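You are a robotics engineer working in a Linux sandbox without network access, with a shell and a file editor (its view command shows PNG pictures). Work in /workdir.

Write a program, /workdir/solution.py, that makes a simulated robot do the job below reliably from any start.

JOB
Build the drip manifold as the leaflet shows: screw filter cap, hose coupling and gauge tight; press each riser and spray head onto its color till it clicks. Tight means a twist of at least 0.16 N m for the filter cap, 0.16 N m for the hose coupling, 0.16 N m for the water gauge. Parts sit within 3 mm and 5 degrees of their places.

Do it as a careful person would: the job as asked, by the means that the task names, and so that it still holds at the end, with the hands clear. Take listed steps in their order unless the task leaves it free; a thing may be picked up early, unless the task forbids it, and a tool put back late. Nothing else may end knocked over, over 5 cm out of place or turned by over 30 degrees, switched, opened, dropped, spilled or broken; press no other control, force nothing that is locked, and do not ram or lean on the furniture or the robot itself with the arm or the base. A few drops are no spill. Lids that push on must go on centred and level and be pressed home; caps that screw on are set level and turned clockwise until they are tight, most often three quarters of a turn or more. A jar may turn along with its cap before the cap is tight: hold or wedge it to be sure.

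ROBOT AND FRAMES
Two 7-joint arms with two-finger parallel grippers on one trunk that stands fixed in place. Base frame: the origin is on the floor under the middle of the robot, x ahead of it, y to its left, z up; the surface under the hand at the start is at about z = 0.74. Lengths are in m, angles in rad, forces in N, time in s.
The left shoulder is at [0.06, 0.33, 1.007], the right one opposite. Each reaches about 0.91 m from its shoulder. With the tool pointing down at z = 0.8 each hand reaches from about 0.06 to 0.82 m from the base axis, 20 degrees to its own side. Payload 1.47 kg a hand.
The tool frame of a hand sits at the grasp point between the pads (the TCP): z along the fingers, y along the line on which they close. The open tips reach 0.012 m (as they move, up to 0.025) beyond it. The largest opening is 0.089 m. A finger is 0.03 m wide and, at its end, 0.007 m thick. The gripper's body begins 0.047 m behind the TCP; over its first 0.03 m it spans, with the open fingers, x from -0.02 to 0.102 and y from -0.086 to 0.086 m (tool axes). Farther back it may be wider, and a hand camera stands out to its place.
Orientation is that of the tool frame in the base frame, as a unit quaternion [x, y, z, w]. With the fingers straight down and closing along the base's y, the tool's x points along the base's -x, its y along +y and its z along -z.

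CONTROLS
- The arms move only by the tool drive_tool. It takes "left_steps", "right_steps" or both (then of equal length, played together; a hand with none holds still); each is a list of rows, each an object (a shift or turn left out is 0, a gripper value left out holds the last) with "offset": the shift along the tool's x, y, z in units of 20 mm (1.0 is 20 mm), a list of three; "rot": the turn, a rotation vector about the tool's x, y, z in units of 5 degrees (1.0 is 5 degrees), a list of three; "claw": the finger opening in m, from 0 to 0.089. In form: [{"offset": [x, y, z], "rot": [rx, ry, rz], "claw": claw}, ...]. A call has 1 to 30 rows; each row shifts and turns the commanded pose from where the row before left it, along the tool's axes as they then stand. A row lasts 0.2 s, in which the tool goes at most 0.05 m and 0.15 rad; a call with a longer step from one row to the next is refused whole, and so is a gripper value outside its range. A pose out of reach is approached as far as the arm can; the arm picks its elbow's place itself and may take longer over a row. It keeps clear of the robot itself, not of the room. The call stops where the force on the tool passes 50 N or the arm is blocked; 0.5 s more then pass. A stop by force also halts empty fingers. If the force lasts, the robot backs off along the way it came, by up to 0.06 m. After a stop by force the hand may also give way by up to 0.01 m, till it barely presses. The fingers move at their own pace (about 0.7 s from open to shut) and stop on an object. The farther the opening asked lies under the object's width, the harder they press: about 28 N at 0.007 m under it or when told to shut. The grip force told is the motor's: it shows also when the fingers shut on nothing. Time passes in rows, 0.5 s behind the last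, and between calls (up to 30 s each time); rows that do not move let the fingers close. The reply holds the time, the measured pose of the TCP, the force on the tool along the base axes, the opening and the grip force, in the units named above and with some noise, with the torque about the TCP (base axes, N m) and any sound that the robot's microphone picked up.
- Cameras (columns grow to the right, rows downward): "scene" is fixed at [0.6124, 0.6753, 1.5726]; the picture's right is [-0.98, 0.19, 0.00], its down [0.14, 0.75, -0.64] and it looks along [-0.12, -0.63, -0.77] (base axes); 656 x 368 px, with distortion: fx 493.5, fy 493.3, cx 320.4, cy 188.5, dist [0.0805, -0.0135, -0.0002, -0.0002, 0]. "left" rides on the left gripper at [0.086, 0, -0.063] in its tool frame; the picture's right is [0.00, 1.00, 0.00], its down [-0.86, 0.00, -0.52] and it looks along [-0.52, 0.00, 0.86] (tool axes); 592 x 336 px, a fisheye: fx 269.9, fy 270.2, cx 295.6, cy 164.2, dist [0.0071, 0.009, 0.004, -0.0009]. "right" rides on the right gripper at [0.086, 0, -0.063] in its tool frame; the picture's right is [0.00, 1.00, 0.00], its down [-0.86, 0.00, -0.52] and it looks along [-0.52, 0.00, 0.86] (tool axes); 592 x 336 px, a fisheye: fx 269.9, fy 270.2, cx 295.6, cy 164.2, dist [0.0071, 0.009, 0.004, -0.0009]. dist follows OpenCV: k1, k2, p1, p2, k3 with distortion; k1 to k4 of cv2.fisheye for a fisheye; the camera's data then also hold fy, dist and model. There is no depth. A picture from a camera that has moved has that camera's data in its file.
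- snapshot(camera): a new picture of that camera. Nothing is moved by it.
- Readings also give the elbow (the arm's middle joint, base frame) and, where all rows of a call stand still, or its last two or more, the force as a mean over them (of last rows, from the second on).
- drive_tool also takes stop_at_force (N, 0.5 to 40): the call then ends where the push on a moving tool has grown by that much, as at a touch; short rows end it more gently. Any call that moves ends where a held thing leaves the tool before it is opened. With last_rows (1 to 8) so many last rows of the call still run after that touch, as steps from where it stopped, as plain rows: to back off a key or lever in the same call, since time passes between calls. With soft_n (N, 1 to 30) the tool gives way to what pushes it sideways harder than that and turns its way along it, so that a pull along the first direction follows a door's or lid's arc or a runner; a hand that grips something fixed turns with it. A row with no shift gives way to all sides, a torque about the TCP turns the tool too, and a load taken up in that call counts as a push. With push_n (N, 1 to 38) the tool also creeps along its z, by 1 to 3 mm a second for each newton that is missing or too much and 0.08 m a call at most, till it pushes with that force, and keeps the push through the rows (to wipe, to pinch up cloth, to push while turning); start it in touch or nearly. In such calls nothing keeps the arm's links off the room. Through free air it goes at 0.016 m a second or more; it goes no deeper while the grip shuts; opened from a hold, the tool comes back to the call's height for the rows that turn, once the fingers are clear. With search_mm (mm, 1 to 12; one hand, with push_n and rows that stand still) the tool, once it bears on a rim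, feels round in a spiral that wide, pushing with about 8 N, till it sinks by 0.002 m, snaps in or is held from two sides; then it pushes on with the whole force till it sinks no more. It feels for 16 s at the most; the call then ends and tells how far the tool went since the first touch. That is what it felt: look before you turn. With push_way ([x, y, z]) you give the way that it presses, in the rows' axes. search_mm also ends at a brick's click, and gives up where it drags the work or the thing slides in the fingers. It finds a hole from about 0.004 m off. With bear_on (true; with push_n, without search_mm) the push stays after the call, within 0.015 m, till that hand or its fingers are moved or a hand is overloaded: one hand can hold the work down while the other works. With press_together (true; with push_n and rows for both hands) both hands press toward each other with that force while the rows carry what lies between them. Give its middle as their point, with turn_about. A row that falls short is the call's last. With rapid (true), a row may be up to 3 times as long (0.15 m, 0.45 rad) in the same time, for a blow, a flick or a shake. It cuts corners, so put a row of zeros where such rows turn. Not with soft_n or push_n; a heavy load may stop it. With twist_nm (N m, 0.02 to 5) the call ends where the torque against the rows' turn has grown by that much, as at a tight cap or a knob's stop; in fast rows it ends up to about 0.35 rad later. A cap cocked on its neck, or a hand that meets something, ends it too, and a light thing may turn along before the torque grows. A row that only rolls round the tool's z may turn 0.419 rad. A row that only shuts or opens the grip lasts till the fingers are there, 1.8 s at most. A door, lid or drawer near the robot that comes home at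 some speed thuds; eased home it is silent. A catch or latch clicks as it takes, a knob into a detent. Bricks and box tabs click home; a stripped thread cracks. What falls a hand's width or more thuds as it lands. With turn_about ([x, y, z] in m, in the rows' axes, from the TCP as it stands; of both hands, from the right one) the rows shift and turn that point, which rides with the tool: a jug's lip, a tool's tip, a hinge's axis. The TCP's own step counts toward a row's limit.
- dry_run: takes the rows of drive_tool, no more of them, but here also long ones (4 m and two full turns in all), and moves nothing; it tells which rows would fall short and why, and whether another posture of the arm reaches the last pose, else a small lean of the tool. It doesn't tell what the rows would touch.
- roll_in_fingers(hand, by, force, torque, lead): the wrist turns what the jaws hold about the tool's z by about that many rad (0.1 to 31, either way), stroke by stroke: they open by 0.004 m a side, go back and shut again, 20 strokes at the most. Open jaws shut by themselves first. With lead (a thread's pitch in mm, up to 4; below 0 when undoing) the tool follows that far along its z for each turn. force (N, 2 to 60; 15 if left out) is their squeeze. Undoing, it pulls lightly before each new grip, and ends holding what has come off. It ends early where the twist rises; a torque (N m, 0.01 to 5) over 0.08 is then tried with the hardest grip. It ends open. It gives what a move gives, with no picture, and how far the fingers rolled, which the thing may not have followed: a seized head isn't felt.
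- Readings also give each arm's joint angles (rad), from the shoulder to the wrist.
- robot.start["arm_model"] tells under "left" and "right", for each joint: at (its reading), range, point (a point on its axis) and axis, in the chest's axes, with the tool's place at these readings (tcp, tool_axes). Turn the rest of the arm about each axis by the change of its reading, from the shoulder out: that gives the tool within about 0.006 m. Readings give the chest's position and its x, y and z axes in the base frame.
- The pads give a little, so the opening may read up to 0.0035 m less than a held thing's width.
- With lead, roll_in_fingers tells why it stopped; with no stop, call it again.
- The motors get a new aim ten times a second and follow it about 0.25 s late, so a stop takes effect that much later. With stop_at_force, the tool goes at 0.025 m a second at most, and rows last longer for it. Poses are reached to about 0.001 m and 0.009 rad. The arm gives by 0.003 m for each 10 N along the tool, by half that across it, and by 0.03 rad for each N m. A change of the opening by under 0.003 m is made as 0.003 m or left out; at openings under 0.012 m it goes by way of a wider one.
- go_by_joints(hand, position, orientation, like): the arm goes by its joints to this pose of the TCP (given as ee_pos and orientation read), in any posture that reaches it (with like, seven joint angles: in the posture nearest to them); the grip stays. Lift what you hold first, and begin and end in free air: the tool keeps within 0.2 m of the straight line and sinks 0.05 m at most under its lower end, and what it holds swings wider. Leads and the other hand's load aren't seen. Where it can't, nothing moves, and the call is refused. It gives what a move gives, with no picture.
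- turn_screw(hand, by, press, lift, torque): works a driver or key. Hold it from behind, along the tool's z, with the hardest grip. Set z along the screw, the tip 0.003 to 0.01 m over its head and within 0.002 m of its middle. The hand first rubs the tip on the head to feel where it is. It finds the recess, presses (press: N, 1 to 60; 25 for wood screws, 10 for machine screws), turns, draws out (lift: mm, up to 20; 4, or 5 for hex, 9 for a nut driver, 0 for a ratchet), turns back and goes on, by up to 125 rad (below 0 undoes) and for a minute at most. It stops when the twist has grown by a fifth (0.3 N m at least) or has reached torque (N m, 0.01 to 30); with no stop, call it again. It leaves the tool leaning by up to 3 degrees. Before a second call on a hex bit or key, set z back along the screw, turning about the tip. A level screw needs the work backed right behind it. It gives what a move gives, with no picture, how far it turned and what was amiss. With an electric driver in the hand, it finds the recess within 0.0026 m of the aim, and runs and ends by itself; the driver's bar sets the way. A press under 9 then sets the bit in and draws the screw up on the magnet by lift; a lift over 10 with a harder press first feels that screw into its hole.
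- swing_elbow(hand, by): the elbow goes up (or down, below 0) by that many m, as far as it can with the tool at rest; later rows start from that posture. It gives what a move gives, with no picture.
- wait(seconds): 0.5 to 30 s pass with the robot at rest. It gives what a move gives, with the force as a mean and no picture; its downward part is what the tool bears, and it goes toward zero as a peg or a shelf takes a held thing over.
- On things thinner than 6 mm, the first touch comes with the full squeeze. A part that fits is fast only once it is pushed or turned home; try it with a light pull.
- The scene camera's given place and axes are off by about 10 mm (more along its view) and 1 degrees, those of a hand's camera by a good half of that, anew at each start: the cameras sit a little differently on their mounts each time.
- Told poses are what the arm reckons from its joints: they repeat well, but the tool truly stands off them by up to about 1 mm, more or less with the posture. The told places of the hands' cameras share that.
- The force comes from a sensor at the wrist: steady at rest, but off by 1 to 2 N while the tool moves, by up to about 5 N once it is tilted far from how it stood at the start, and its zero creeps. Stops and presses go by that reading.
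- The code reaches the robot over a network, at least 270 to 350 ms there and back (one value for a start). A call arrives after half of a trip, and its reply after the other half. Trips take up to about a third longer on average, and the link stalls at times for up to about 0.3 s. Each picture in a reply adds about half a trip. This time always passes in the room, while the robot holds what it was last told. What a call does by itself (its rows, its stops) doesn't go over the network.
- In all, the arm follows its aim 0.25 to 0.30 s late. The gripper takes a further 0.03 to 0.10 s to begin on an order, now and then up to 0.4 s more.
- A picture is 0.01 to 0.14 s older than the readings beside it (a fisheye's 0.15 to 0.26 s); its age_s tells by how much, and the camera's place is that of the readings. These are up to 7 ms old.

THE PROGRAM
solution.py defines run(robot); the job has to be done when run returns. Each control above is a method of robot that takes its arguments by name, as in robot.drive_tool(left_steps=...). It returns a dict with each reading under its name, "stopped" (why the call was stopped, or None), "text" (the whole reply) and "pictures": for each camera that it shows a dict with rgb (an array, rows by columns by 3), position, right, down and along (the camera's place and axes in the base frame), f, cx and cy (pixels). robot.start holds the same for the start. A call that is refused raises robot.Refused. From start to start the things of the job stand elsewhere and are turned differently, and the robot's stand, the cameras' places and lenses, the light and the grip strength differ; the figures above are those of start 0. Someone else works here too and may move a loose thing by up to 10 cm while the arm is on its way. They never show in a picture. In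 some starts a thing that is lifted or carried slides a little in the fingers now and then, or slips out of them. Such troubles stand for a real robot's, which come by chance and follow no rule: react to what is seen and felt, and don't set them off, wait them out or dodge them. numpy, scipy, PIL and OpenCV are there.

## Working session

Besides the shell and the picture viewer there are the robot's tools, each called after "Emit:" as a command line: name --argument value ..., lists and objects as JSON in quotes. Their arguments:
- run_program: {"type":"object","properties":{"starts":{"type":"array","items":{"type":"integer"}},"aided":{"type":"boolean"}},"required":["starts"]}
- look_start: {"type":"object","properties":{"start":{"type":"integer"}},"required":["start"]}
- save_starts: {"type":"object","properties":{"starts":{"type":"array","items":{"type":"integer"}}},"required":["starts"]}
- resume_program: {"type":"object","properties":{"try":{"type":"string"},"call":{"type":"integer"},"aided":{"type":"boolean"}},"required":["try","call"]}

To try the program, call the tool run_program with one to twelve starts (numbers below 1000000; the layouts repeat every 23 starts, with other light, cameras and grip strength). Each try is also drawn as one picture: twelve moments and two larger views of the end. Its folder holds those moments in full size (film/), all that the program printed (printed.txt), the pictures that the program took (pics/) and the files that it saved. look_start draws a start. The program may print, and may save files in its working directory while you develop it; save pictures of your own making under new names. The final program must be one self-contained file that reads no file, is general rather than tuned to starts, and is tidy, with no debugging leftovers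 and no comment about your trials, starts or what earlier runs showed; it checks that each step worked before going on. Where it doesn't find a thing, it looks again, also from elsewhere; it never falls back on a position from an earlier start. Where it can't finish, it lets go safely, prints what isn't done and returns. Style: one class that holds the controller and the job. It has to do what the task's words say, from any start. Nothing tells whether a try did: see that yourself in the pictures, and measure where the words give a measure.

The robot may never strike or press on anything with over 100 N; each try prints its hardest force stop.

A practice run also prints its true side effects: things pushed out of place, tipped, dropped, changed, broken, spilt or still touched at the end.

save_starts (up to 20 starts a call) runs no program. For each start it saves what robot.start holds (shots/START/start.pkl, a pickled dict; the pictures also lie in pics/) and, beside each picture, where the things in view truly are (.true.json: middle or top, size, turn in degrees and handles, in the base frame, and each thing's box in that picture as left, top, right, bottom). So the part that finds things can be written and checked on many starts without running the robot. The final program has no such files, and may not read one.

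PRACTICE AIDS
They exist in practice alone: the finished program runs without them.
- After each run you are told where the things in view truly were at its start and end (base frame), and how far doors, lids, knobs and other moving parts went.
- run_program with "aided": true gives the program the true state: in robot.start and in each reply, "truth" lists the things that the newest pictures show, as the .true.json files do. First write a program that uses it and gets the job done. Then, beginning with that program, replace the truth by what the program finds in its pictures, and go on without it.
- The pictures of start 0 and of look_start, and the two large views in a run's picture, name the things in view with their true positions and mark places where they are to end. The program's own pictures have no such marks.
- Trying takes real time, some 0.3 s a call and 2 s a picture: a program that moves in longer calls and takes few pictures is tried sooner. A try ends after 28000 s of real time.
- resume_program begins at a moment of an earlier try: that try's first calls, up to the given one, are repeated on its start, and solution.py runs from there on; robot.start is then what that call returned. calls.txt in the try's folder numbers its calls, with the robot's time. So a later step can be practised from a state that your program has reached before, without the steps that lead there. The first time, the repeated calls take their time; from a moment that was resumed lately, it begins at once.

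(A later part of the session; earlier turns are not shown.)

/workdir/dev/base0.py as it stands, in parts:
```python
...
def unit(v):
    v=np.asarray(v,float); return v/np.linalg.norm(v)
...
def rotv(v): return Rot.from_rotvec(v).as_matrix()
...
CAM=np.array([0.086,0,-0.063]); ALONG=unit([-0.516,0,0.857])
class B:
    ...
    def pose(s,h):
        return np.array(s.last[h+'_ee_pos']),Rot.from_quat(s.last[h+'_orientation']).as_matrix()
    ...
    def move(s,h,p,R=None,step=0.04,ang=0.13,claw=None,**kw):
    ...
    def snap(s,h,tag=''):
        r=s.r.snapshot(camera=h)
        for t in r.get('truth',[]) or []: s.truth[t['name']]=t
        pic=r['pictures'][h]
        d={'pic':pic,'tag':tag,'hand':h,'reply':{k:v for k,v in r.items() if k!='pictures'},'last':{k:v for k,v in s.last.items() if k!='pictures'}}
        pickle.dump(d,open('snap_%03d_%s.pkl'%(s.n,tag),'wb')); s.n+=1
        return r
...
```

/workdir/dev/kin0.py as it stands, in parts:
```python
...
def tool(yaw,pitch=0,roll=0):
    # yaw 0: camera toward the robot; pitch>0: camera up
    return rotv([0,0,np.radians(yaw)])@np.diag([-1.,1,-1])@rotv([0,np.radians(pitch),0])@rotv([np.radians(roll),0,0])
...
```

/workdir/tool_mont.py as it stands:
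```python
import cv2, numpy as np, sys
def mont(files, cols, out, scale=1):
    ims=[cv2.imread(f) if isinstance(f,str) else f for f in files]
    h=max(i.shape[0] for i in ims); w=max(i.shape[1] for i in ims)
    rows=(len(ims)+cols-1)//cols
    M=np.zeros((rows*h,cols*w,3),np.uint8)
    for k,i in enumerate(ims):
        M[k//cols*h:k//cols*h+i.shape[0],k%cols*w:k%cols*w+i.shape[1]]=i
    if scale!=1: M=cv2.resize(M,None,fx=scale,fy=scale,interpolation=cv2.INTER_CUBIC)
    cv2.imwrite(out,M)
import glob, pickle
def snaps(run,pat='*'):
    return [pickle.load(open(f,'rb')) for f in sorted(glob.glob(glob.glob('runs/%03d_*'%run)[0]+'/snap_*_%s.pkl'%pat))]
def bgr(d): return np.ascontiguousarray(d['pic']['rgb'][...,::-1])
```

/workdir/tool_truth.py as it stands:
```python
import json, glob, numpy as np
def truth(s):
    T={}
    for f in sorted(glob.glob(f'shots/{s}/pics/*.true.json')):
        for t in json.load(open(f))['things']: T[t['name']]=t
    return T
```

View /workdir/v/a.png

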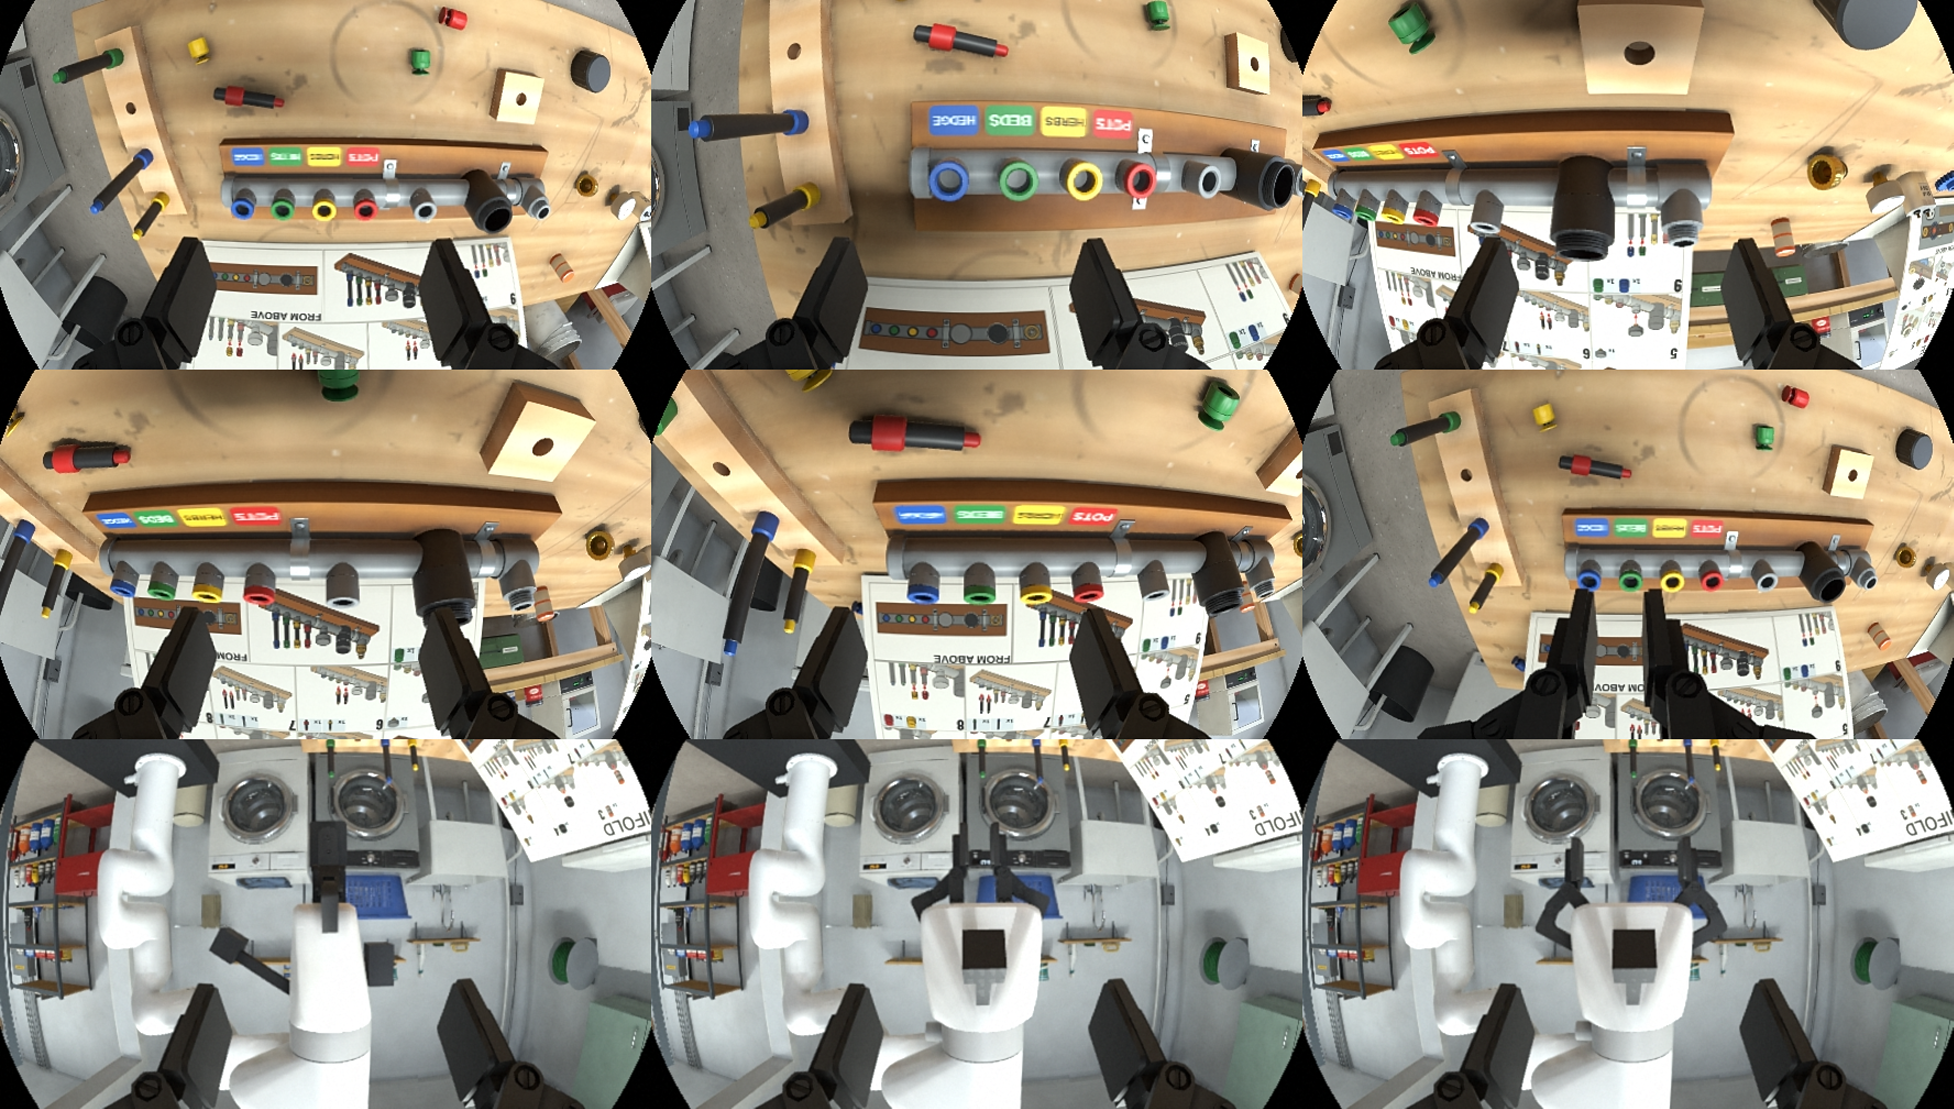

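```bash
cd /workdir; cat > dev/cam0.py <<'E'
from scipy.optimize import least_squares
class Pic:
    def __init__(s,d,mount=None):
        s.rgb=d['rgb']; s.f=np.array([d['f'],d['fy']]); s.c=np.array([d['cx'],d['cy']]); s.k=np.array(d['dist'])
        s.p0=np.array(d['position']); s.C0=Rot.from_matrix(np.column_stack([d['right'],d['down'],d['along']])).as_matrix()
        s.set(np.zeros(6) if mount is None else mount)
    def set(s,m):
        s.p=s.p0+s.C0@m[:3]; s.C=s.C0@rotv(m[3:6]); return s
    def bend(s,t):
        q=t*t; return t*(1+q*(s.k[0]+q*(s.k[1]+q*(s.k[2]+q*s.k[3]))))
    def project(s,P):
        v=(np.asarray(P)-s.p)@s.C; r=np.hypot(v[...,0],v[...,1])+1e-12
        t=np.minimum(np.arctan2(r,v[...,2]),1.6)
        return v[...,:2]*(s.bend(t)/r)[...,None]*s.f+s.c
    def local(s,uv):
        m=(np.asarray(uv,float)-s.c)/s.f; d=np.linalg.norm(m,axis=-1)+1e-12; t=d.copy()
        for _ in range(6): t=t*d/s.bend(t)
        return np.concatenate([m*(np.sin(t)/d)[...,None],np.cos(t)[...,None]],-1)
    def ray(s,uv): return s.local(uv)@s.C.T
    def onplane(s,uv,z):
        r=s.ray(uv); return s.p+r*((z-s.p[2])/r[...,2])[...,None]
    def warp(s,P,interp=cv2.INTER_CUBIC):
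        uv=s.project(P).astype(np.float32); return cv2.remap(s.rgb,uv[...,0],uv[...,1],interp)
def tracks(pics):
    sift=cv2.SIFT_create(contrastThreshold=0.012,enable_precise_upscale=True); F=[]
    for p in pics:
        g=cv2.cvtColor(p.rgb,cv2.COLOR_RGB2GRAY)
        mask=cv2.erode((cv2.blur(g,(7,7))>45).astype(np.uint8),np.ones((7,7)))
        kp,de=sift.detectAndCompute(g,mask); uv=np.array([k.pt for k in kp]); F.append((uv,de,p.ray(uv),np.array([k.size for k in kp])))
    parent={}
    def root(a):
        while parent.setdefault(a,a)!=a: a=parent[a]
        return a
    for i in range(len(pics)):
        for j in range(i):
            b=pics[i].p-pics[j].p
            n=np.cross(F[i][2],b); n/=np.linalg.norm(n,axis=1,keepdims=True)
            ok=(np.abs(n@F[j][2].T)<0.15)&(F[i][2]@F[j][2].T>0.6)
            D=(F[i][1]**2).sum(1)[:,None]+(F[j][1]**2).sum(1)-2*F[i][1]@F[j][1].T
            D=np.where(ok,D,1e7); a=D.argmin(1); two=np.partition(D,1,axis=1)[:,:2]
            good=(two[:,0]<0.5*two[:,1])&(two[:,0]<230**2)&(D.argmin(0)[a]==np.arange(len(a)))
            for k in np.flatnonzero(good): parent[root((i,*F[i][0][k].round(2)))]=root((j,*F[j][0][a[k]].round(2)))
    G={}
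    for a in parent: G.setdefault(root(a),[]).append(a)
    T=[g for g in G.values() if len(g)>=3 and len({a[0] for a in g})==len(g)]
    uv=np.zeros((len(T),len(pics),2)); seen=np.zeros((len(T),len(pics)),bool)
    for n,g in enumerate(T):
        for i,u,v in g: uv[n,i]=u,v; seen[n,i]=True
    return uv,seen
def calibrate(pics,uv,seen,free=0,verbose=False,lens=False):
    n=len(pics); f0=pics[0].f.copy()
    def res(x,seen,full=False):
        loc=pics[0].local(pics[0].c+(uv-pics[0].c)/(1+(x[6] if lens else 0)))
        e=x[7:].reshape(-1,6) if free else np.zeros((n,6))
        O=np.array([p.p0+p.C0@(x[:3]+e[i,:3]) for i,p in enumerate(pics)]); C=np.array([p.C0@rotv(x[3:6]+e[i,3:]) for i,p in enumerate(pics)])
        r=np.einsum('vij,nvj->nvi',C,loc); w=seen*1.0
        for _ in range(2):
            Pj=(np.eye(3)-r[...,None]*r[...,None,:])*w[...,None,None]
            X=np.linalg.solve(Pj.sum(1)+1e-9*np.eye(3),np.einsum('nvij,vj->ni',Pj,O)[...,None])[...,0]
            d=X[:,None]-O; L=np.linalg.norm(d,axis=2); w=seen/L**2
        err=(d/L[...,None]-r)*270
        if full: return np.linalg.norm(err,axis=2)*seen,X
        pr=[x[:3]/0.01,x[3:6]/0.02,x[6:7]/0.01]
        if free: pr+=[e[:,:3].ravel()/0.0003*.3,e[:,3:].ravel()/0.001*.3]
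        return np.concatenate([err[seen].ravel(),*pr])
    x=np.zeros(7+(6*n if free else 0)); use=seen.copy()
    for lim in (25,3,1.2,1.0):
        e,X=res(x,seen,True); use=seen&(e.max(1)<lim)[:,None]
        x=least_squares(res,x,args=(use,),loss='soft_l1',f_scale=0.5,x_scale=1e-3,max_nfev=12).x
    e,X=res(x,seen,True); k=use.any(1)
    if verbose: print(k.sum(),'of',len(uv),'rms',np.sqrt((e[use]**2).mean()).round(3),'t',(x[:3]*1000).round(2),'w',np.degrees(x[3:6]).round(3),'f',x[6].round(4))
    if verbose and free: print((x[7:].reshape(-1,6)*[1000,1000,1000,57.3,57.3,57.3]).round(2))
    return x[:6],X[k]
E
cat > /tmp/t.py <<'E'
exec(open('dev/base0.py').read()); exec(open('dev/cam0.py').read())
from tool_mont import *
import time
S=snaps(5); P=[Pic(d['pic']) for d in S[:17]]
t=time.time(); uv,seen=tracks(P[:10]); print(time.time()-t, seen.sum(0))
m,X=calibrate(P[:10],uv,seen,verbose=True); print(time.time()-t)
print(np.histogram(X[:,2],bins=np.arange(0.73,0.765,0.002)))
calibrate(P[:10],uv,seen,verbose=True,lens=True)
calibrate(P[:10],uv,seen,verbose=True,free=1,lens=True)
for idx in ([0,2,3,6,7],[1,3,4,5,8,9],[0,1,2,3],[6,7,8,9,0]):
    Q=[P[i] for i in idx]; calibrate(Q,*tracks(Q),verbose=True)
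Q=P; m,X=calibrate(Q,*tracks(Q),verbose=True,lens=True)
np.save('/tmp/m13.npy',m)
E
PYTHONPATH=. python3 /tmp/t.py
```

```text
Traceback (most recent call last):
  File "/tmp/t.py", line 1, in <module>
    exec(open('dev/base0.py').read()); exec(open('dev/cam0.py').read())
    ~~~~^^^^^^^^^^^^^^^^^^^^^^^^^^^^^
  File "<string>", line 1, in <module>
ModuleNotFoundError: No module named 'cv2'
```

```bash
cd /workdir; echo $PYTHONPATH; which python3; cat > py <<'E'
#!/bin/bash
cd /workdir; PYTHONPATH=$PYTHONPATH:/workdir exec python3 "$@"
E
chmod +x py; ./py /tmp/t.py
```

```text
/bin/python3
0.9617505073547363 [234 268 179 141 182 182 172 189 221 172]
302 of 469 rms 0.329 t [ 3.53  1.09 -5.46] w [-0.017  0.149 -0.144] f 0.0
1.3392038345336914
(array([ 0,  0,  2,  2, 44, 24,  5,  4,  3,  4,  4,  4,  9,  8, 29,  4,  1]), array([0.73 , 0.732, 0.734, 0.736, 0.738, 0.74 , 0.742, 0.744, 0.746,
       0.748, 0.75 , 0.752, 0.754, 0.756, 0.758, 0.76 , 0.762, 0.764]))
302 of 469 rms 0.329 t [ 3.51  1.07 -5.65] w [-0.023  0.153 -0.146] f 0.001
302 of 469 rms 0.3 t [ 3.58  0.82 -5.66] w [-0.05   0.143 -0.209] f 0.0024
[[-0.02 -0.16  0.28 -0.02  0.02 -0.01]
 [-0.1   0.16 -0.1   0.03  0.02 -0.01]
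 [ 0.11 -0.05  0.16 -0.03 -0.   -0.03]
 [-0.07  0.11 -0.09 -0.    0.02 -0.02]
 [-0.23  0.08 -0.04  0.01 -0.01  0.01]
 [ 0.25 -0.2   0.03  0.01 -0.04 -0.02]
 [-0.14  0.12 -0.26  0.02 -0.02  0.03]
 [-0.07  0.02  0.21 -0.02  0.04 -0.01]
 [ 0.15  0.02 -0.06 -0.03 -0.01  0.01]
 [ 0.15 -0.09 -0.15  0.03 -0.01  0.03]]
94 of 123 rms 0.274 t [ 3.25  1.09 -6.98] w [-0.001  0.232 -0.147] f 0.0
150 of 212 rms 0.294 t [ 3.73  1.11 -3.71] w [-0.019  0.102 -0.181] f 0.0
69 of 86 rms 0.262 t [ 3.97 -0.73 -0.5 ] w [ 0.016  0.067 -0.027] f 0.0
139 of 201 rms 0.287 t [ 2.63  0.63 -6.64] w [-0.032  0.28  -0.058] f 0.0
496 of 857 rms 0.36 t [ 3.5   0.94 -6.71] w [-0.047  0.172 -0.215] f 0.0013
```

```bash
cd /workdir; cat > /tmp/t.py <<'E'
exec(open('dev/base0.py').read()); exec(open('dev/cam0.py').read())
from tool_mont import *
S=snaps(5); m=np.load('/tmp/m13.npy')
out=[]
for i,reach in ((10,12.6),(17,21.2),(19,25.3)):
    d=S[i]; P=Pic(d['pic'],m); l=d['last']; p=np.array(l['right_ee_pos']); R=Rot.from_quat(l['right_orientation']).as_matrix(); w=l['right_width']*1000
    print(np.round(R.T@(P.p0-p)*1000,2))
    K=5; im=cv2.resize((255*(bgr(d)/255.)**0.5).astype(np.uint8)[185:,100:500],None,fx=K,fy=K,interpolation=cv2.INTER_CUBIC)
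    for sg in (1,-1):
        for a,b in (((15,0,0),(-15,0,0)),((15,0,0),(15,7,0)),((15,0,0),(15,0,-35)),((15,7,0),(15,7,-35)),((-15,0,0),(-15,0,-35))):
            X=np.linspace(a,b,8); X=np.column_stack([X[:,0],sg*(X[:,1]+w/2),X[:,2]+reach])/1000
            for u in P.project(p+X@R.T): cv2.circle(im,tuple(np.round((u-[100,185]+.5)*K-.5).astype(int)),2,(0,0,255),-1)
    out.append(im)
mont(out[::2],1,'v/a.png',0.8)
E
./py /tmp/t.py
```

```text
[ 85.46   0.26 -63.  ]
[ 85.57   0.42 -62.67]
[ 85.57   0.42 -62.67]
```

View /workdir/v/a.png

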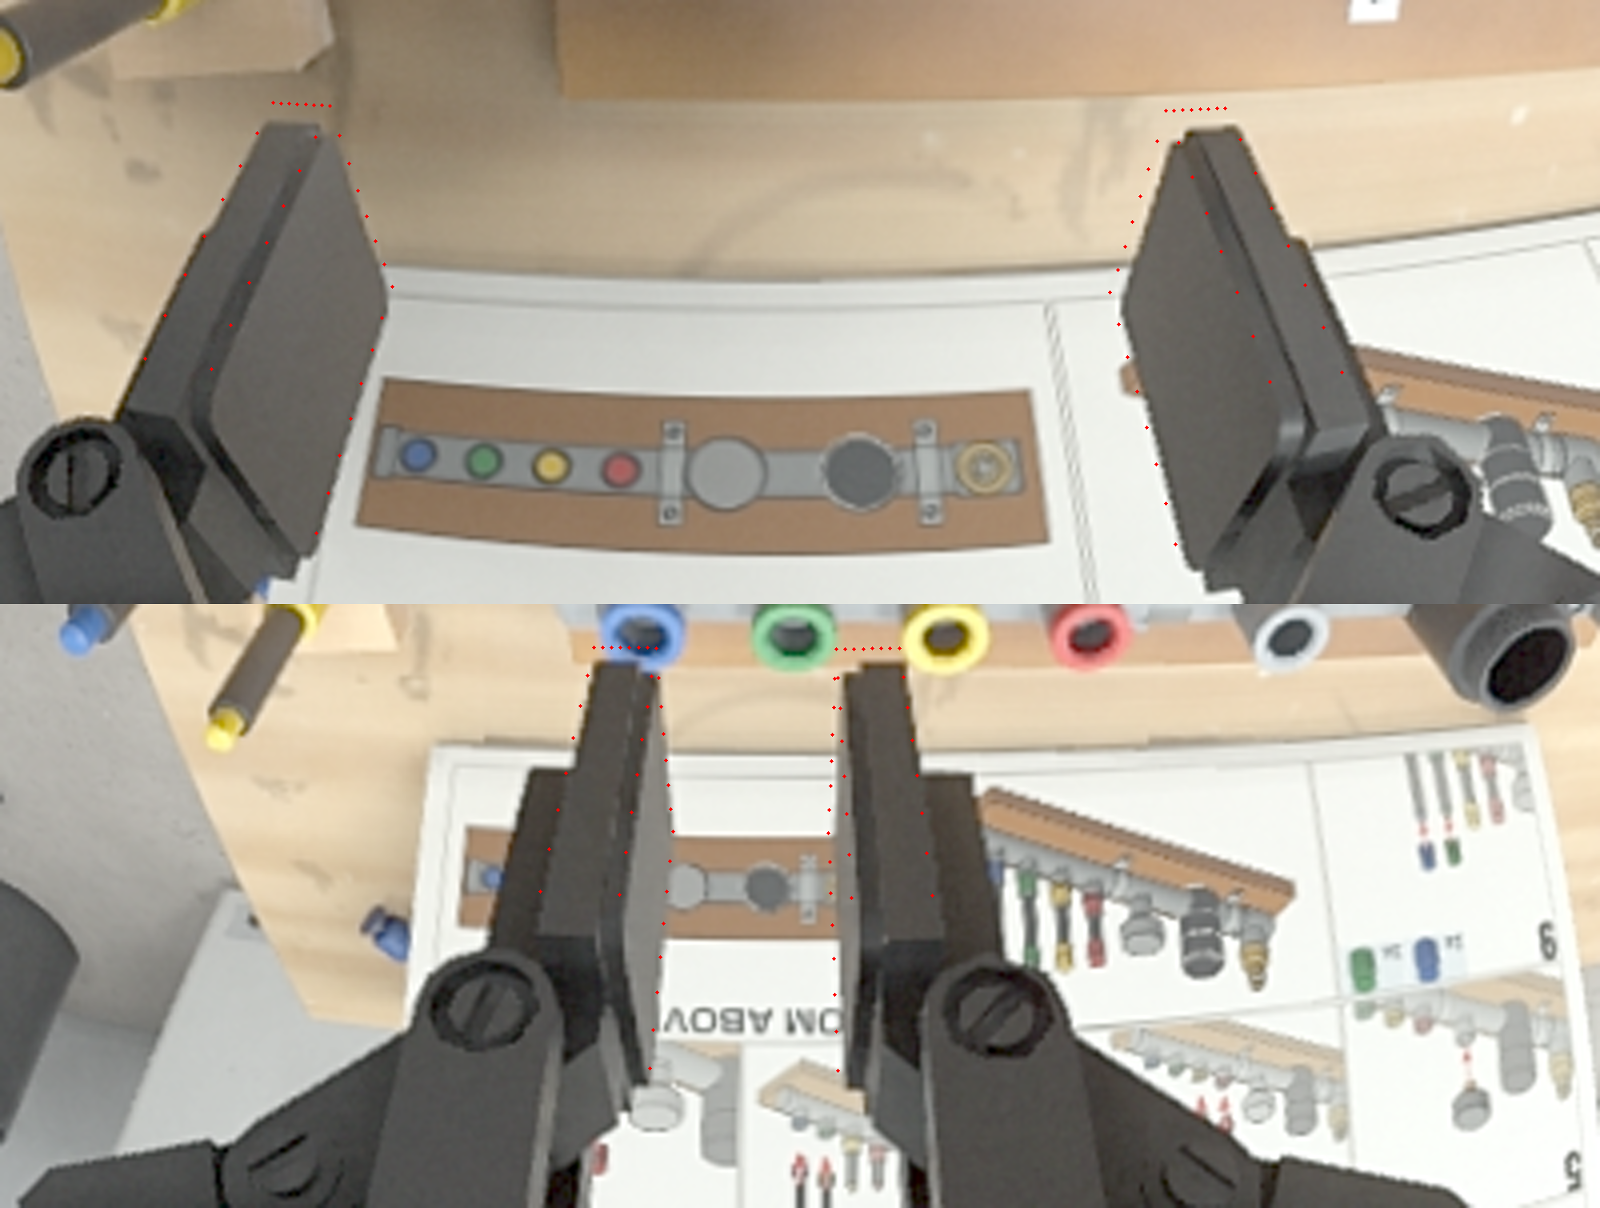

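```bash
cd /workdir; cat > dev/util.py <<'E'
exec(open('dev/base0.py').read()); exec(open('dev/kin0.py').read()); exec(open('dev/cam0.py').read())
from tool_mont import *
from tool_truth import *
def plane(P,o,a,b,ra,rb,k=6,grid=10,gamma=0.7):
    """warp onto plane o+a*u+b*v (mm ranges), v up"""
    u=np.arange(ra[0],ra[1],1/k); v=np.arange(rb[1],rb[0],-1/k)
    X=o+(u[None,:,None]*np.array(a)+v[:,None,None]*np.array(b))/1000
    im=np.ascontiguousarray((255*(P.warp(X)[...,::-1]/255.)**gamma).astype(np.uint8))
    for g in range(int(np.ceil(ra[0]/grid))*grid,int(ra[1]),grid):
        x=int(round((g-ra[0])*k)); im[::4,x]=(255,255,255); cv2.putText(im,str(g),(x+1,12),0,0.38,(0,255,255),1)
    for g in range(int(np.ceil(rb[0]/grid))*grid,int(rb[1]),grid):
        y=min(len(v)-1,int(round((rb[1]-g)*k))); im[y,::4]=(255,255,255); cv2.putText(im,str(g),(0,y-1),0,0.38,(0,255,255),1)
    return im
E
cat > /tmp/t.py <<'E'
exec(open('dev/util.py').read())
S=snaps(5); m=np.load('/tmp/m13.npy'); P=[Pic(d['pic'],m) for d in S[:17]]
o=np.array([0.605,0.001,0.74]); ex=np.array([0,-1.,0]); ey=np.array([1.,0,0]); ez=np.array([0,0,1.])
mont([plane(P[14],o,ex,ez,(-190,10),(10,100),9),plane(P[16],o,ex,ez,(-10,190),(20,75),9),plane(P[10],o+ez*0.058,ex,ey,(-10,190),(-25,25),9)],1,'v/a.png')
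im=cv2.imread('v/a.png'); cv2.imwrite('v/a.png',im[im.max(axis=(1,2))>0])
E
./py /tmp/t.py
```

```text
(no output)
```

View /workdir/v/a.png

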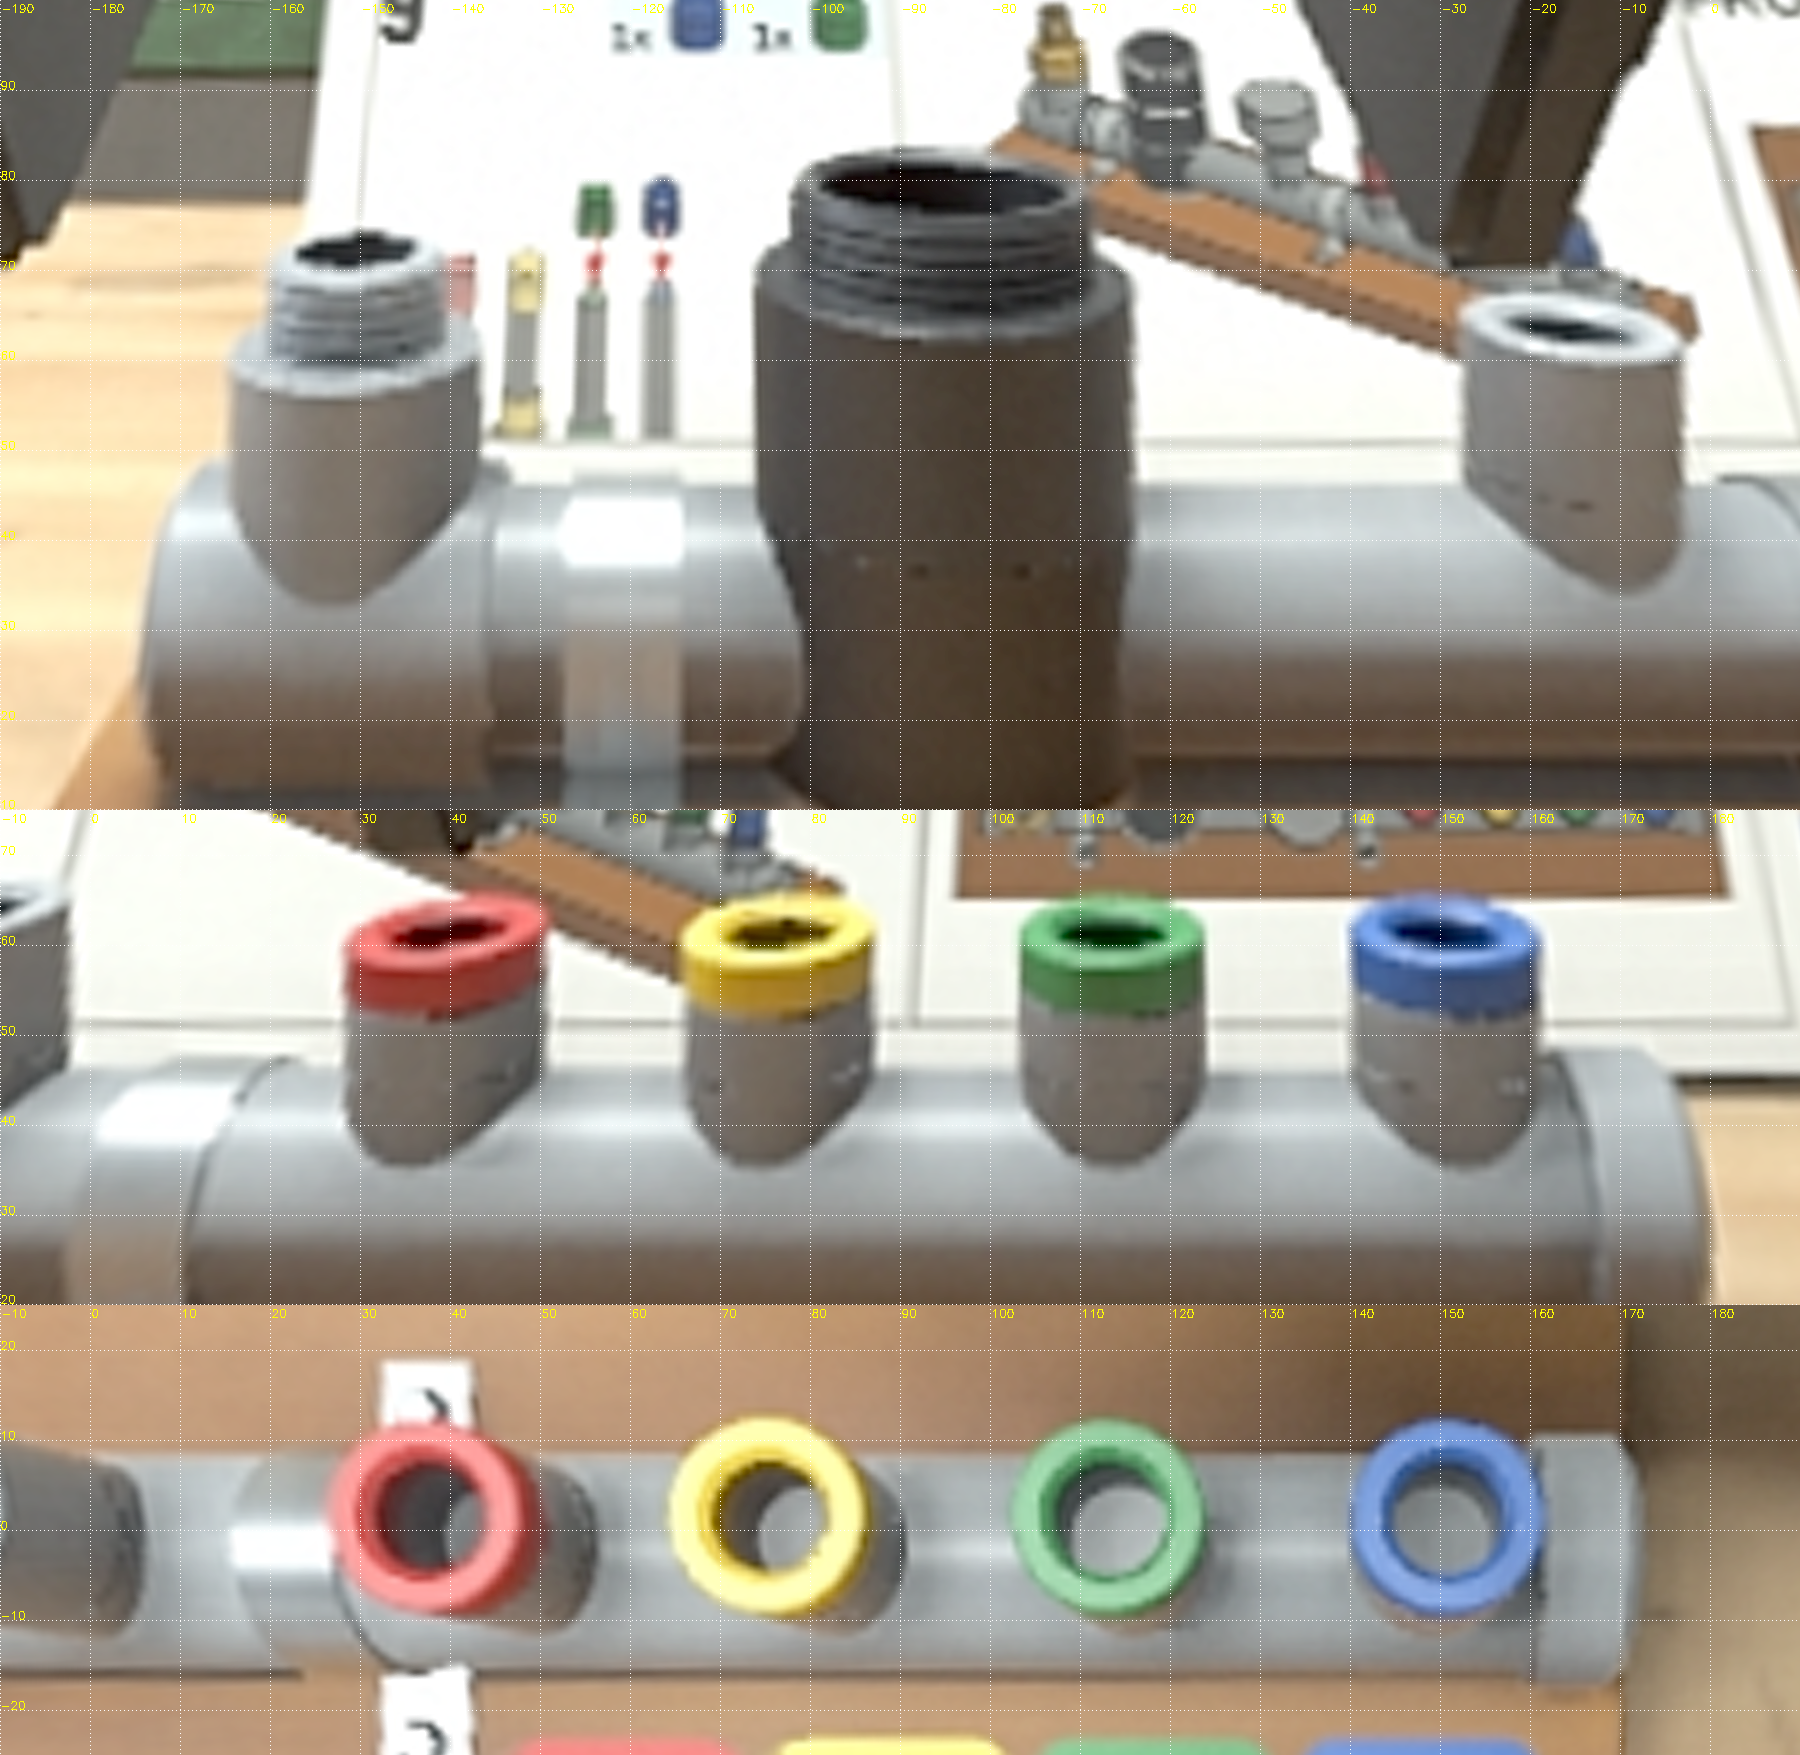

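```bash
cd /workdir
cat >> dev/base0.py <<'E'
import builtins
_log=open('log.txt','w')
def print(*a,**k): builtins.print(*a,**k,file=_log,flush=True)
E
sed -i 's/^exec(open(.dev\/base0.py.).read());/exec(open("dev\/base0.py").read().split("import builtins")[0]);/' dev/util.py
cat dev/base0.py dev/kin0.py > solution.py; cat >> solution.py <<'E'
def run(robot):
    b=B(robot)
    m=b.truth['drip manifold']; a=np.radians(m['yaw']); M=rotv([0,0,a]); o=np.array([*m['centre'][:2],0.74])
    W=lambda x,y,z: o+M@np.array([x,y,z])/1000
    def view(h,tgt,dist,yaw,pitch,roll=0,tag='v',up=0):
        R=tool(yaw,pitch,roll); p=np.array(tgt)-R@(CAM+(ALONG+up*np.array([.857,0,.516]))*dist)
        r=b.move(h,p,R); b.snap(h,tag)
    def close(h,name,yaws):
        c=np.array(b.truth[name]['centre'])
        view(h,c,.22,yaws[0],0,tag='far')
        for y,pt,d in zip(yaws,(0,20,-25),(.115,.11,.15)):
            view(h,c,d,y,pt,tag=name.replace(' ',''),up=0.2)
        view(h,c,.22,yaws[-1],0,tag='far')
    p,R=b.pose('right'); b.move('right',p+[-0.1,-0.2,0.05])
    h='left'
    for yaw,pitch,roll,d in ((0,0,0,.26),(35,0,0,.26),(70,0,0,.26),(110,0,0,.26),(70,20,0,.22),(35,-20,0,.22),(0,20,0,.22),(0,-20,0,.22),(0,0,20,.22),(0,0,-20,.22)):
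        view(h,W(-100,-40,40),d,yaw,pitch,roll,'cal')
    close(h,'filter cap',(0,0,0)); close(h,'hose coupling',(40,80,80)); close(h,'water gauge',(0,0,0)); 
    c=np.array(b.truth['filter screen']['centre']); view(h,c,.22,0,0,tag='far'); view(h,c,.15,0,-25,tag='filterscreen',up=.2); view(h,c,.3,0,0,tag='far')
    b.move(h,[0.35,0.35,1.05],tool(0,0))
    h='right'
    b.move(h,[0.45,-0.1,1.0])
    close(h,'red spray head',(0,0,0)); close(h,'green spray head',(0,0,0)); close(h,'red riser',(0,0,0))
E
```

```text
(no output)
```

Emit:
run_program --starts '[13]' --aided true

```text
start 13: the program ran to its end; ended at 122 s after 89 calls; force stops 0; side effects: none; picture: runs/006_start13/film.png
truly, at the start (base frame, m): drip manifold middle [0.605, 0.001, 0.78], turned -90.0 degrees; filter screen middle [0.764, 0.319, 0.763], turned -133.0 degrees; filter cap middle [0.46, 0.218, 0.754], turned 80.0 degrees; hose coupling middle [0.612, 0.294, 0.753], turned 72.0 degrees; water gauge middle [0.637, 0.386, 0.759], turned 133.0 degrees; red riser middle [0.517, -0.145, 0.748], turned 145.0 degrees; red spray head middle [0.439, 0.036, 0.748], turned -99.0 degrees; yellow riser middle [0.623, -0.26, 0.787], turned -85.0 degrees; yellow spray head middle [0.47, -0.189, 0.748], turned 15.0 degrees; green riser middle [0.462, -0.275, 0.795], turned -85.0 degrees; green spray head middle [0.482, 0.01, 0.748], turned 5.0 degrees; blue riser middle [0.569, -0.265, 0.802], turned -85.0 degrees; blue spray head middle [0.806, -0.278, 0.748], turned -143.0 degrees; gauge block middle [0.505, 0.12, 0.748], turned -90.0 degrees; riser block middle [0.542, -0.268, 0.749], turned -85.0 degrees; manifold leaflet middle [0.794, -0.027, 0.873], turned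 -90.0 degrees
truly, at the end (base frame, m): drip manifold middle [0.606, 0.001, 0.78], turned -90.0 degrees; filter screen middle [0.764, 0.319, 0.763], turned -133.0 degrees; filter cap middle [0.46, 0.218, 0.754], turned 80.0 degrees; hose coupling middle [0.612, 0.294, 0.753], turned 72.0 degrees; water gauge middle [0.637, 0.386, 0.759], turned 133.0 degrees; red riser middle [0.517, -0.145, 0.748], turned 145.0 degrees; red spray head middle [0.439, 0.036, 0.748], turned -99.0 degrees; yellow spray head middle [0.47, -0.189, 0.748], turned 15.0 degrees; green riser middle [0.462, -0.275, 0.795], turned -85.0 degrees; green spray head middle [0.482, 0.01, 0.748], turned 5.0 degrees; blue riser middle [0.569, -0.265, 0.802], turned -85.0 degrees; blue spray head middle [0.806, -0.278, 0.748], turned -143.0 degrees; riser block middle [0.542, -0.268, 0.749], turned -85.0 degrees; gauge block middle [0.505, 0.12, 0.748], turned -90.0 degrees; manifold leaflet middle [0.794, -0.027, 0.873], turned -90.0 degrees; thumb nut middle [0.49, 0.463, 0.747], turned -90.0 degrees
```

```bash
cd /workdir; grep -c move runs/006*/log.txt; grep STOP runs/006*/log.txt; cat > /tmp/t.py <<'E'
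exec(open('dev/util.py').read())
S=snaps(6); mr=np.load('/tmp/m13.npy')
Q=[Pic(d['pic']) for d in S if d['hand']=='left']; ml,X=calibrate(Q,*tracks(Q),verbose=True); np.save('/tmp/m13l.npy',ml)
T=truth(13); out=[]
for d in S:
    if d['tag'] in('cal','far'): continue
    P=Pic(d['pic'],ml if d['hand']=='left' else mr); t=[v for k,v in T.items() if k.replace(' ','')==d['tag']][0]
    c=np.array(t['centre']); v=unit(c-P.p)
    if t['tilt']<45: ax=np.array([0,0,1.])
    else:
        ax=np.array([0,0,1.]) if d['tag']=='x' else P.C[:,1]*-1
        ax=unit(ax-v*(ax@v))
    a=unit(np.cross(v,ax)); r=40 if 'riser' in d['tag'] else 30 if 'head' not in d['tag'] else 17.5
    out.append(plane(P,c,a,ax,(-r,r),(-r,r),210/r,grid=10 if r>20 else 5))
mont(out[:10],4,'v/a.png'); mont(out[10:],3,'v/b.png')
E
./py /tmp/t.py
```

```text
46
650 of 1236 rms 0.405 t [-3.49 -0.35 -3.33] w [0.038 0.129 0.732] f 0.0
```

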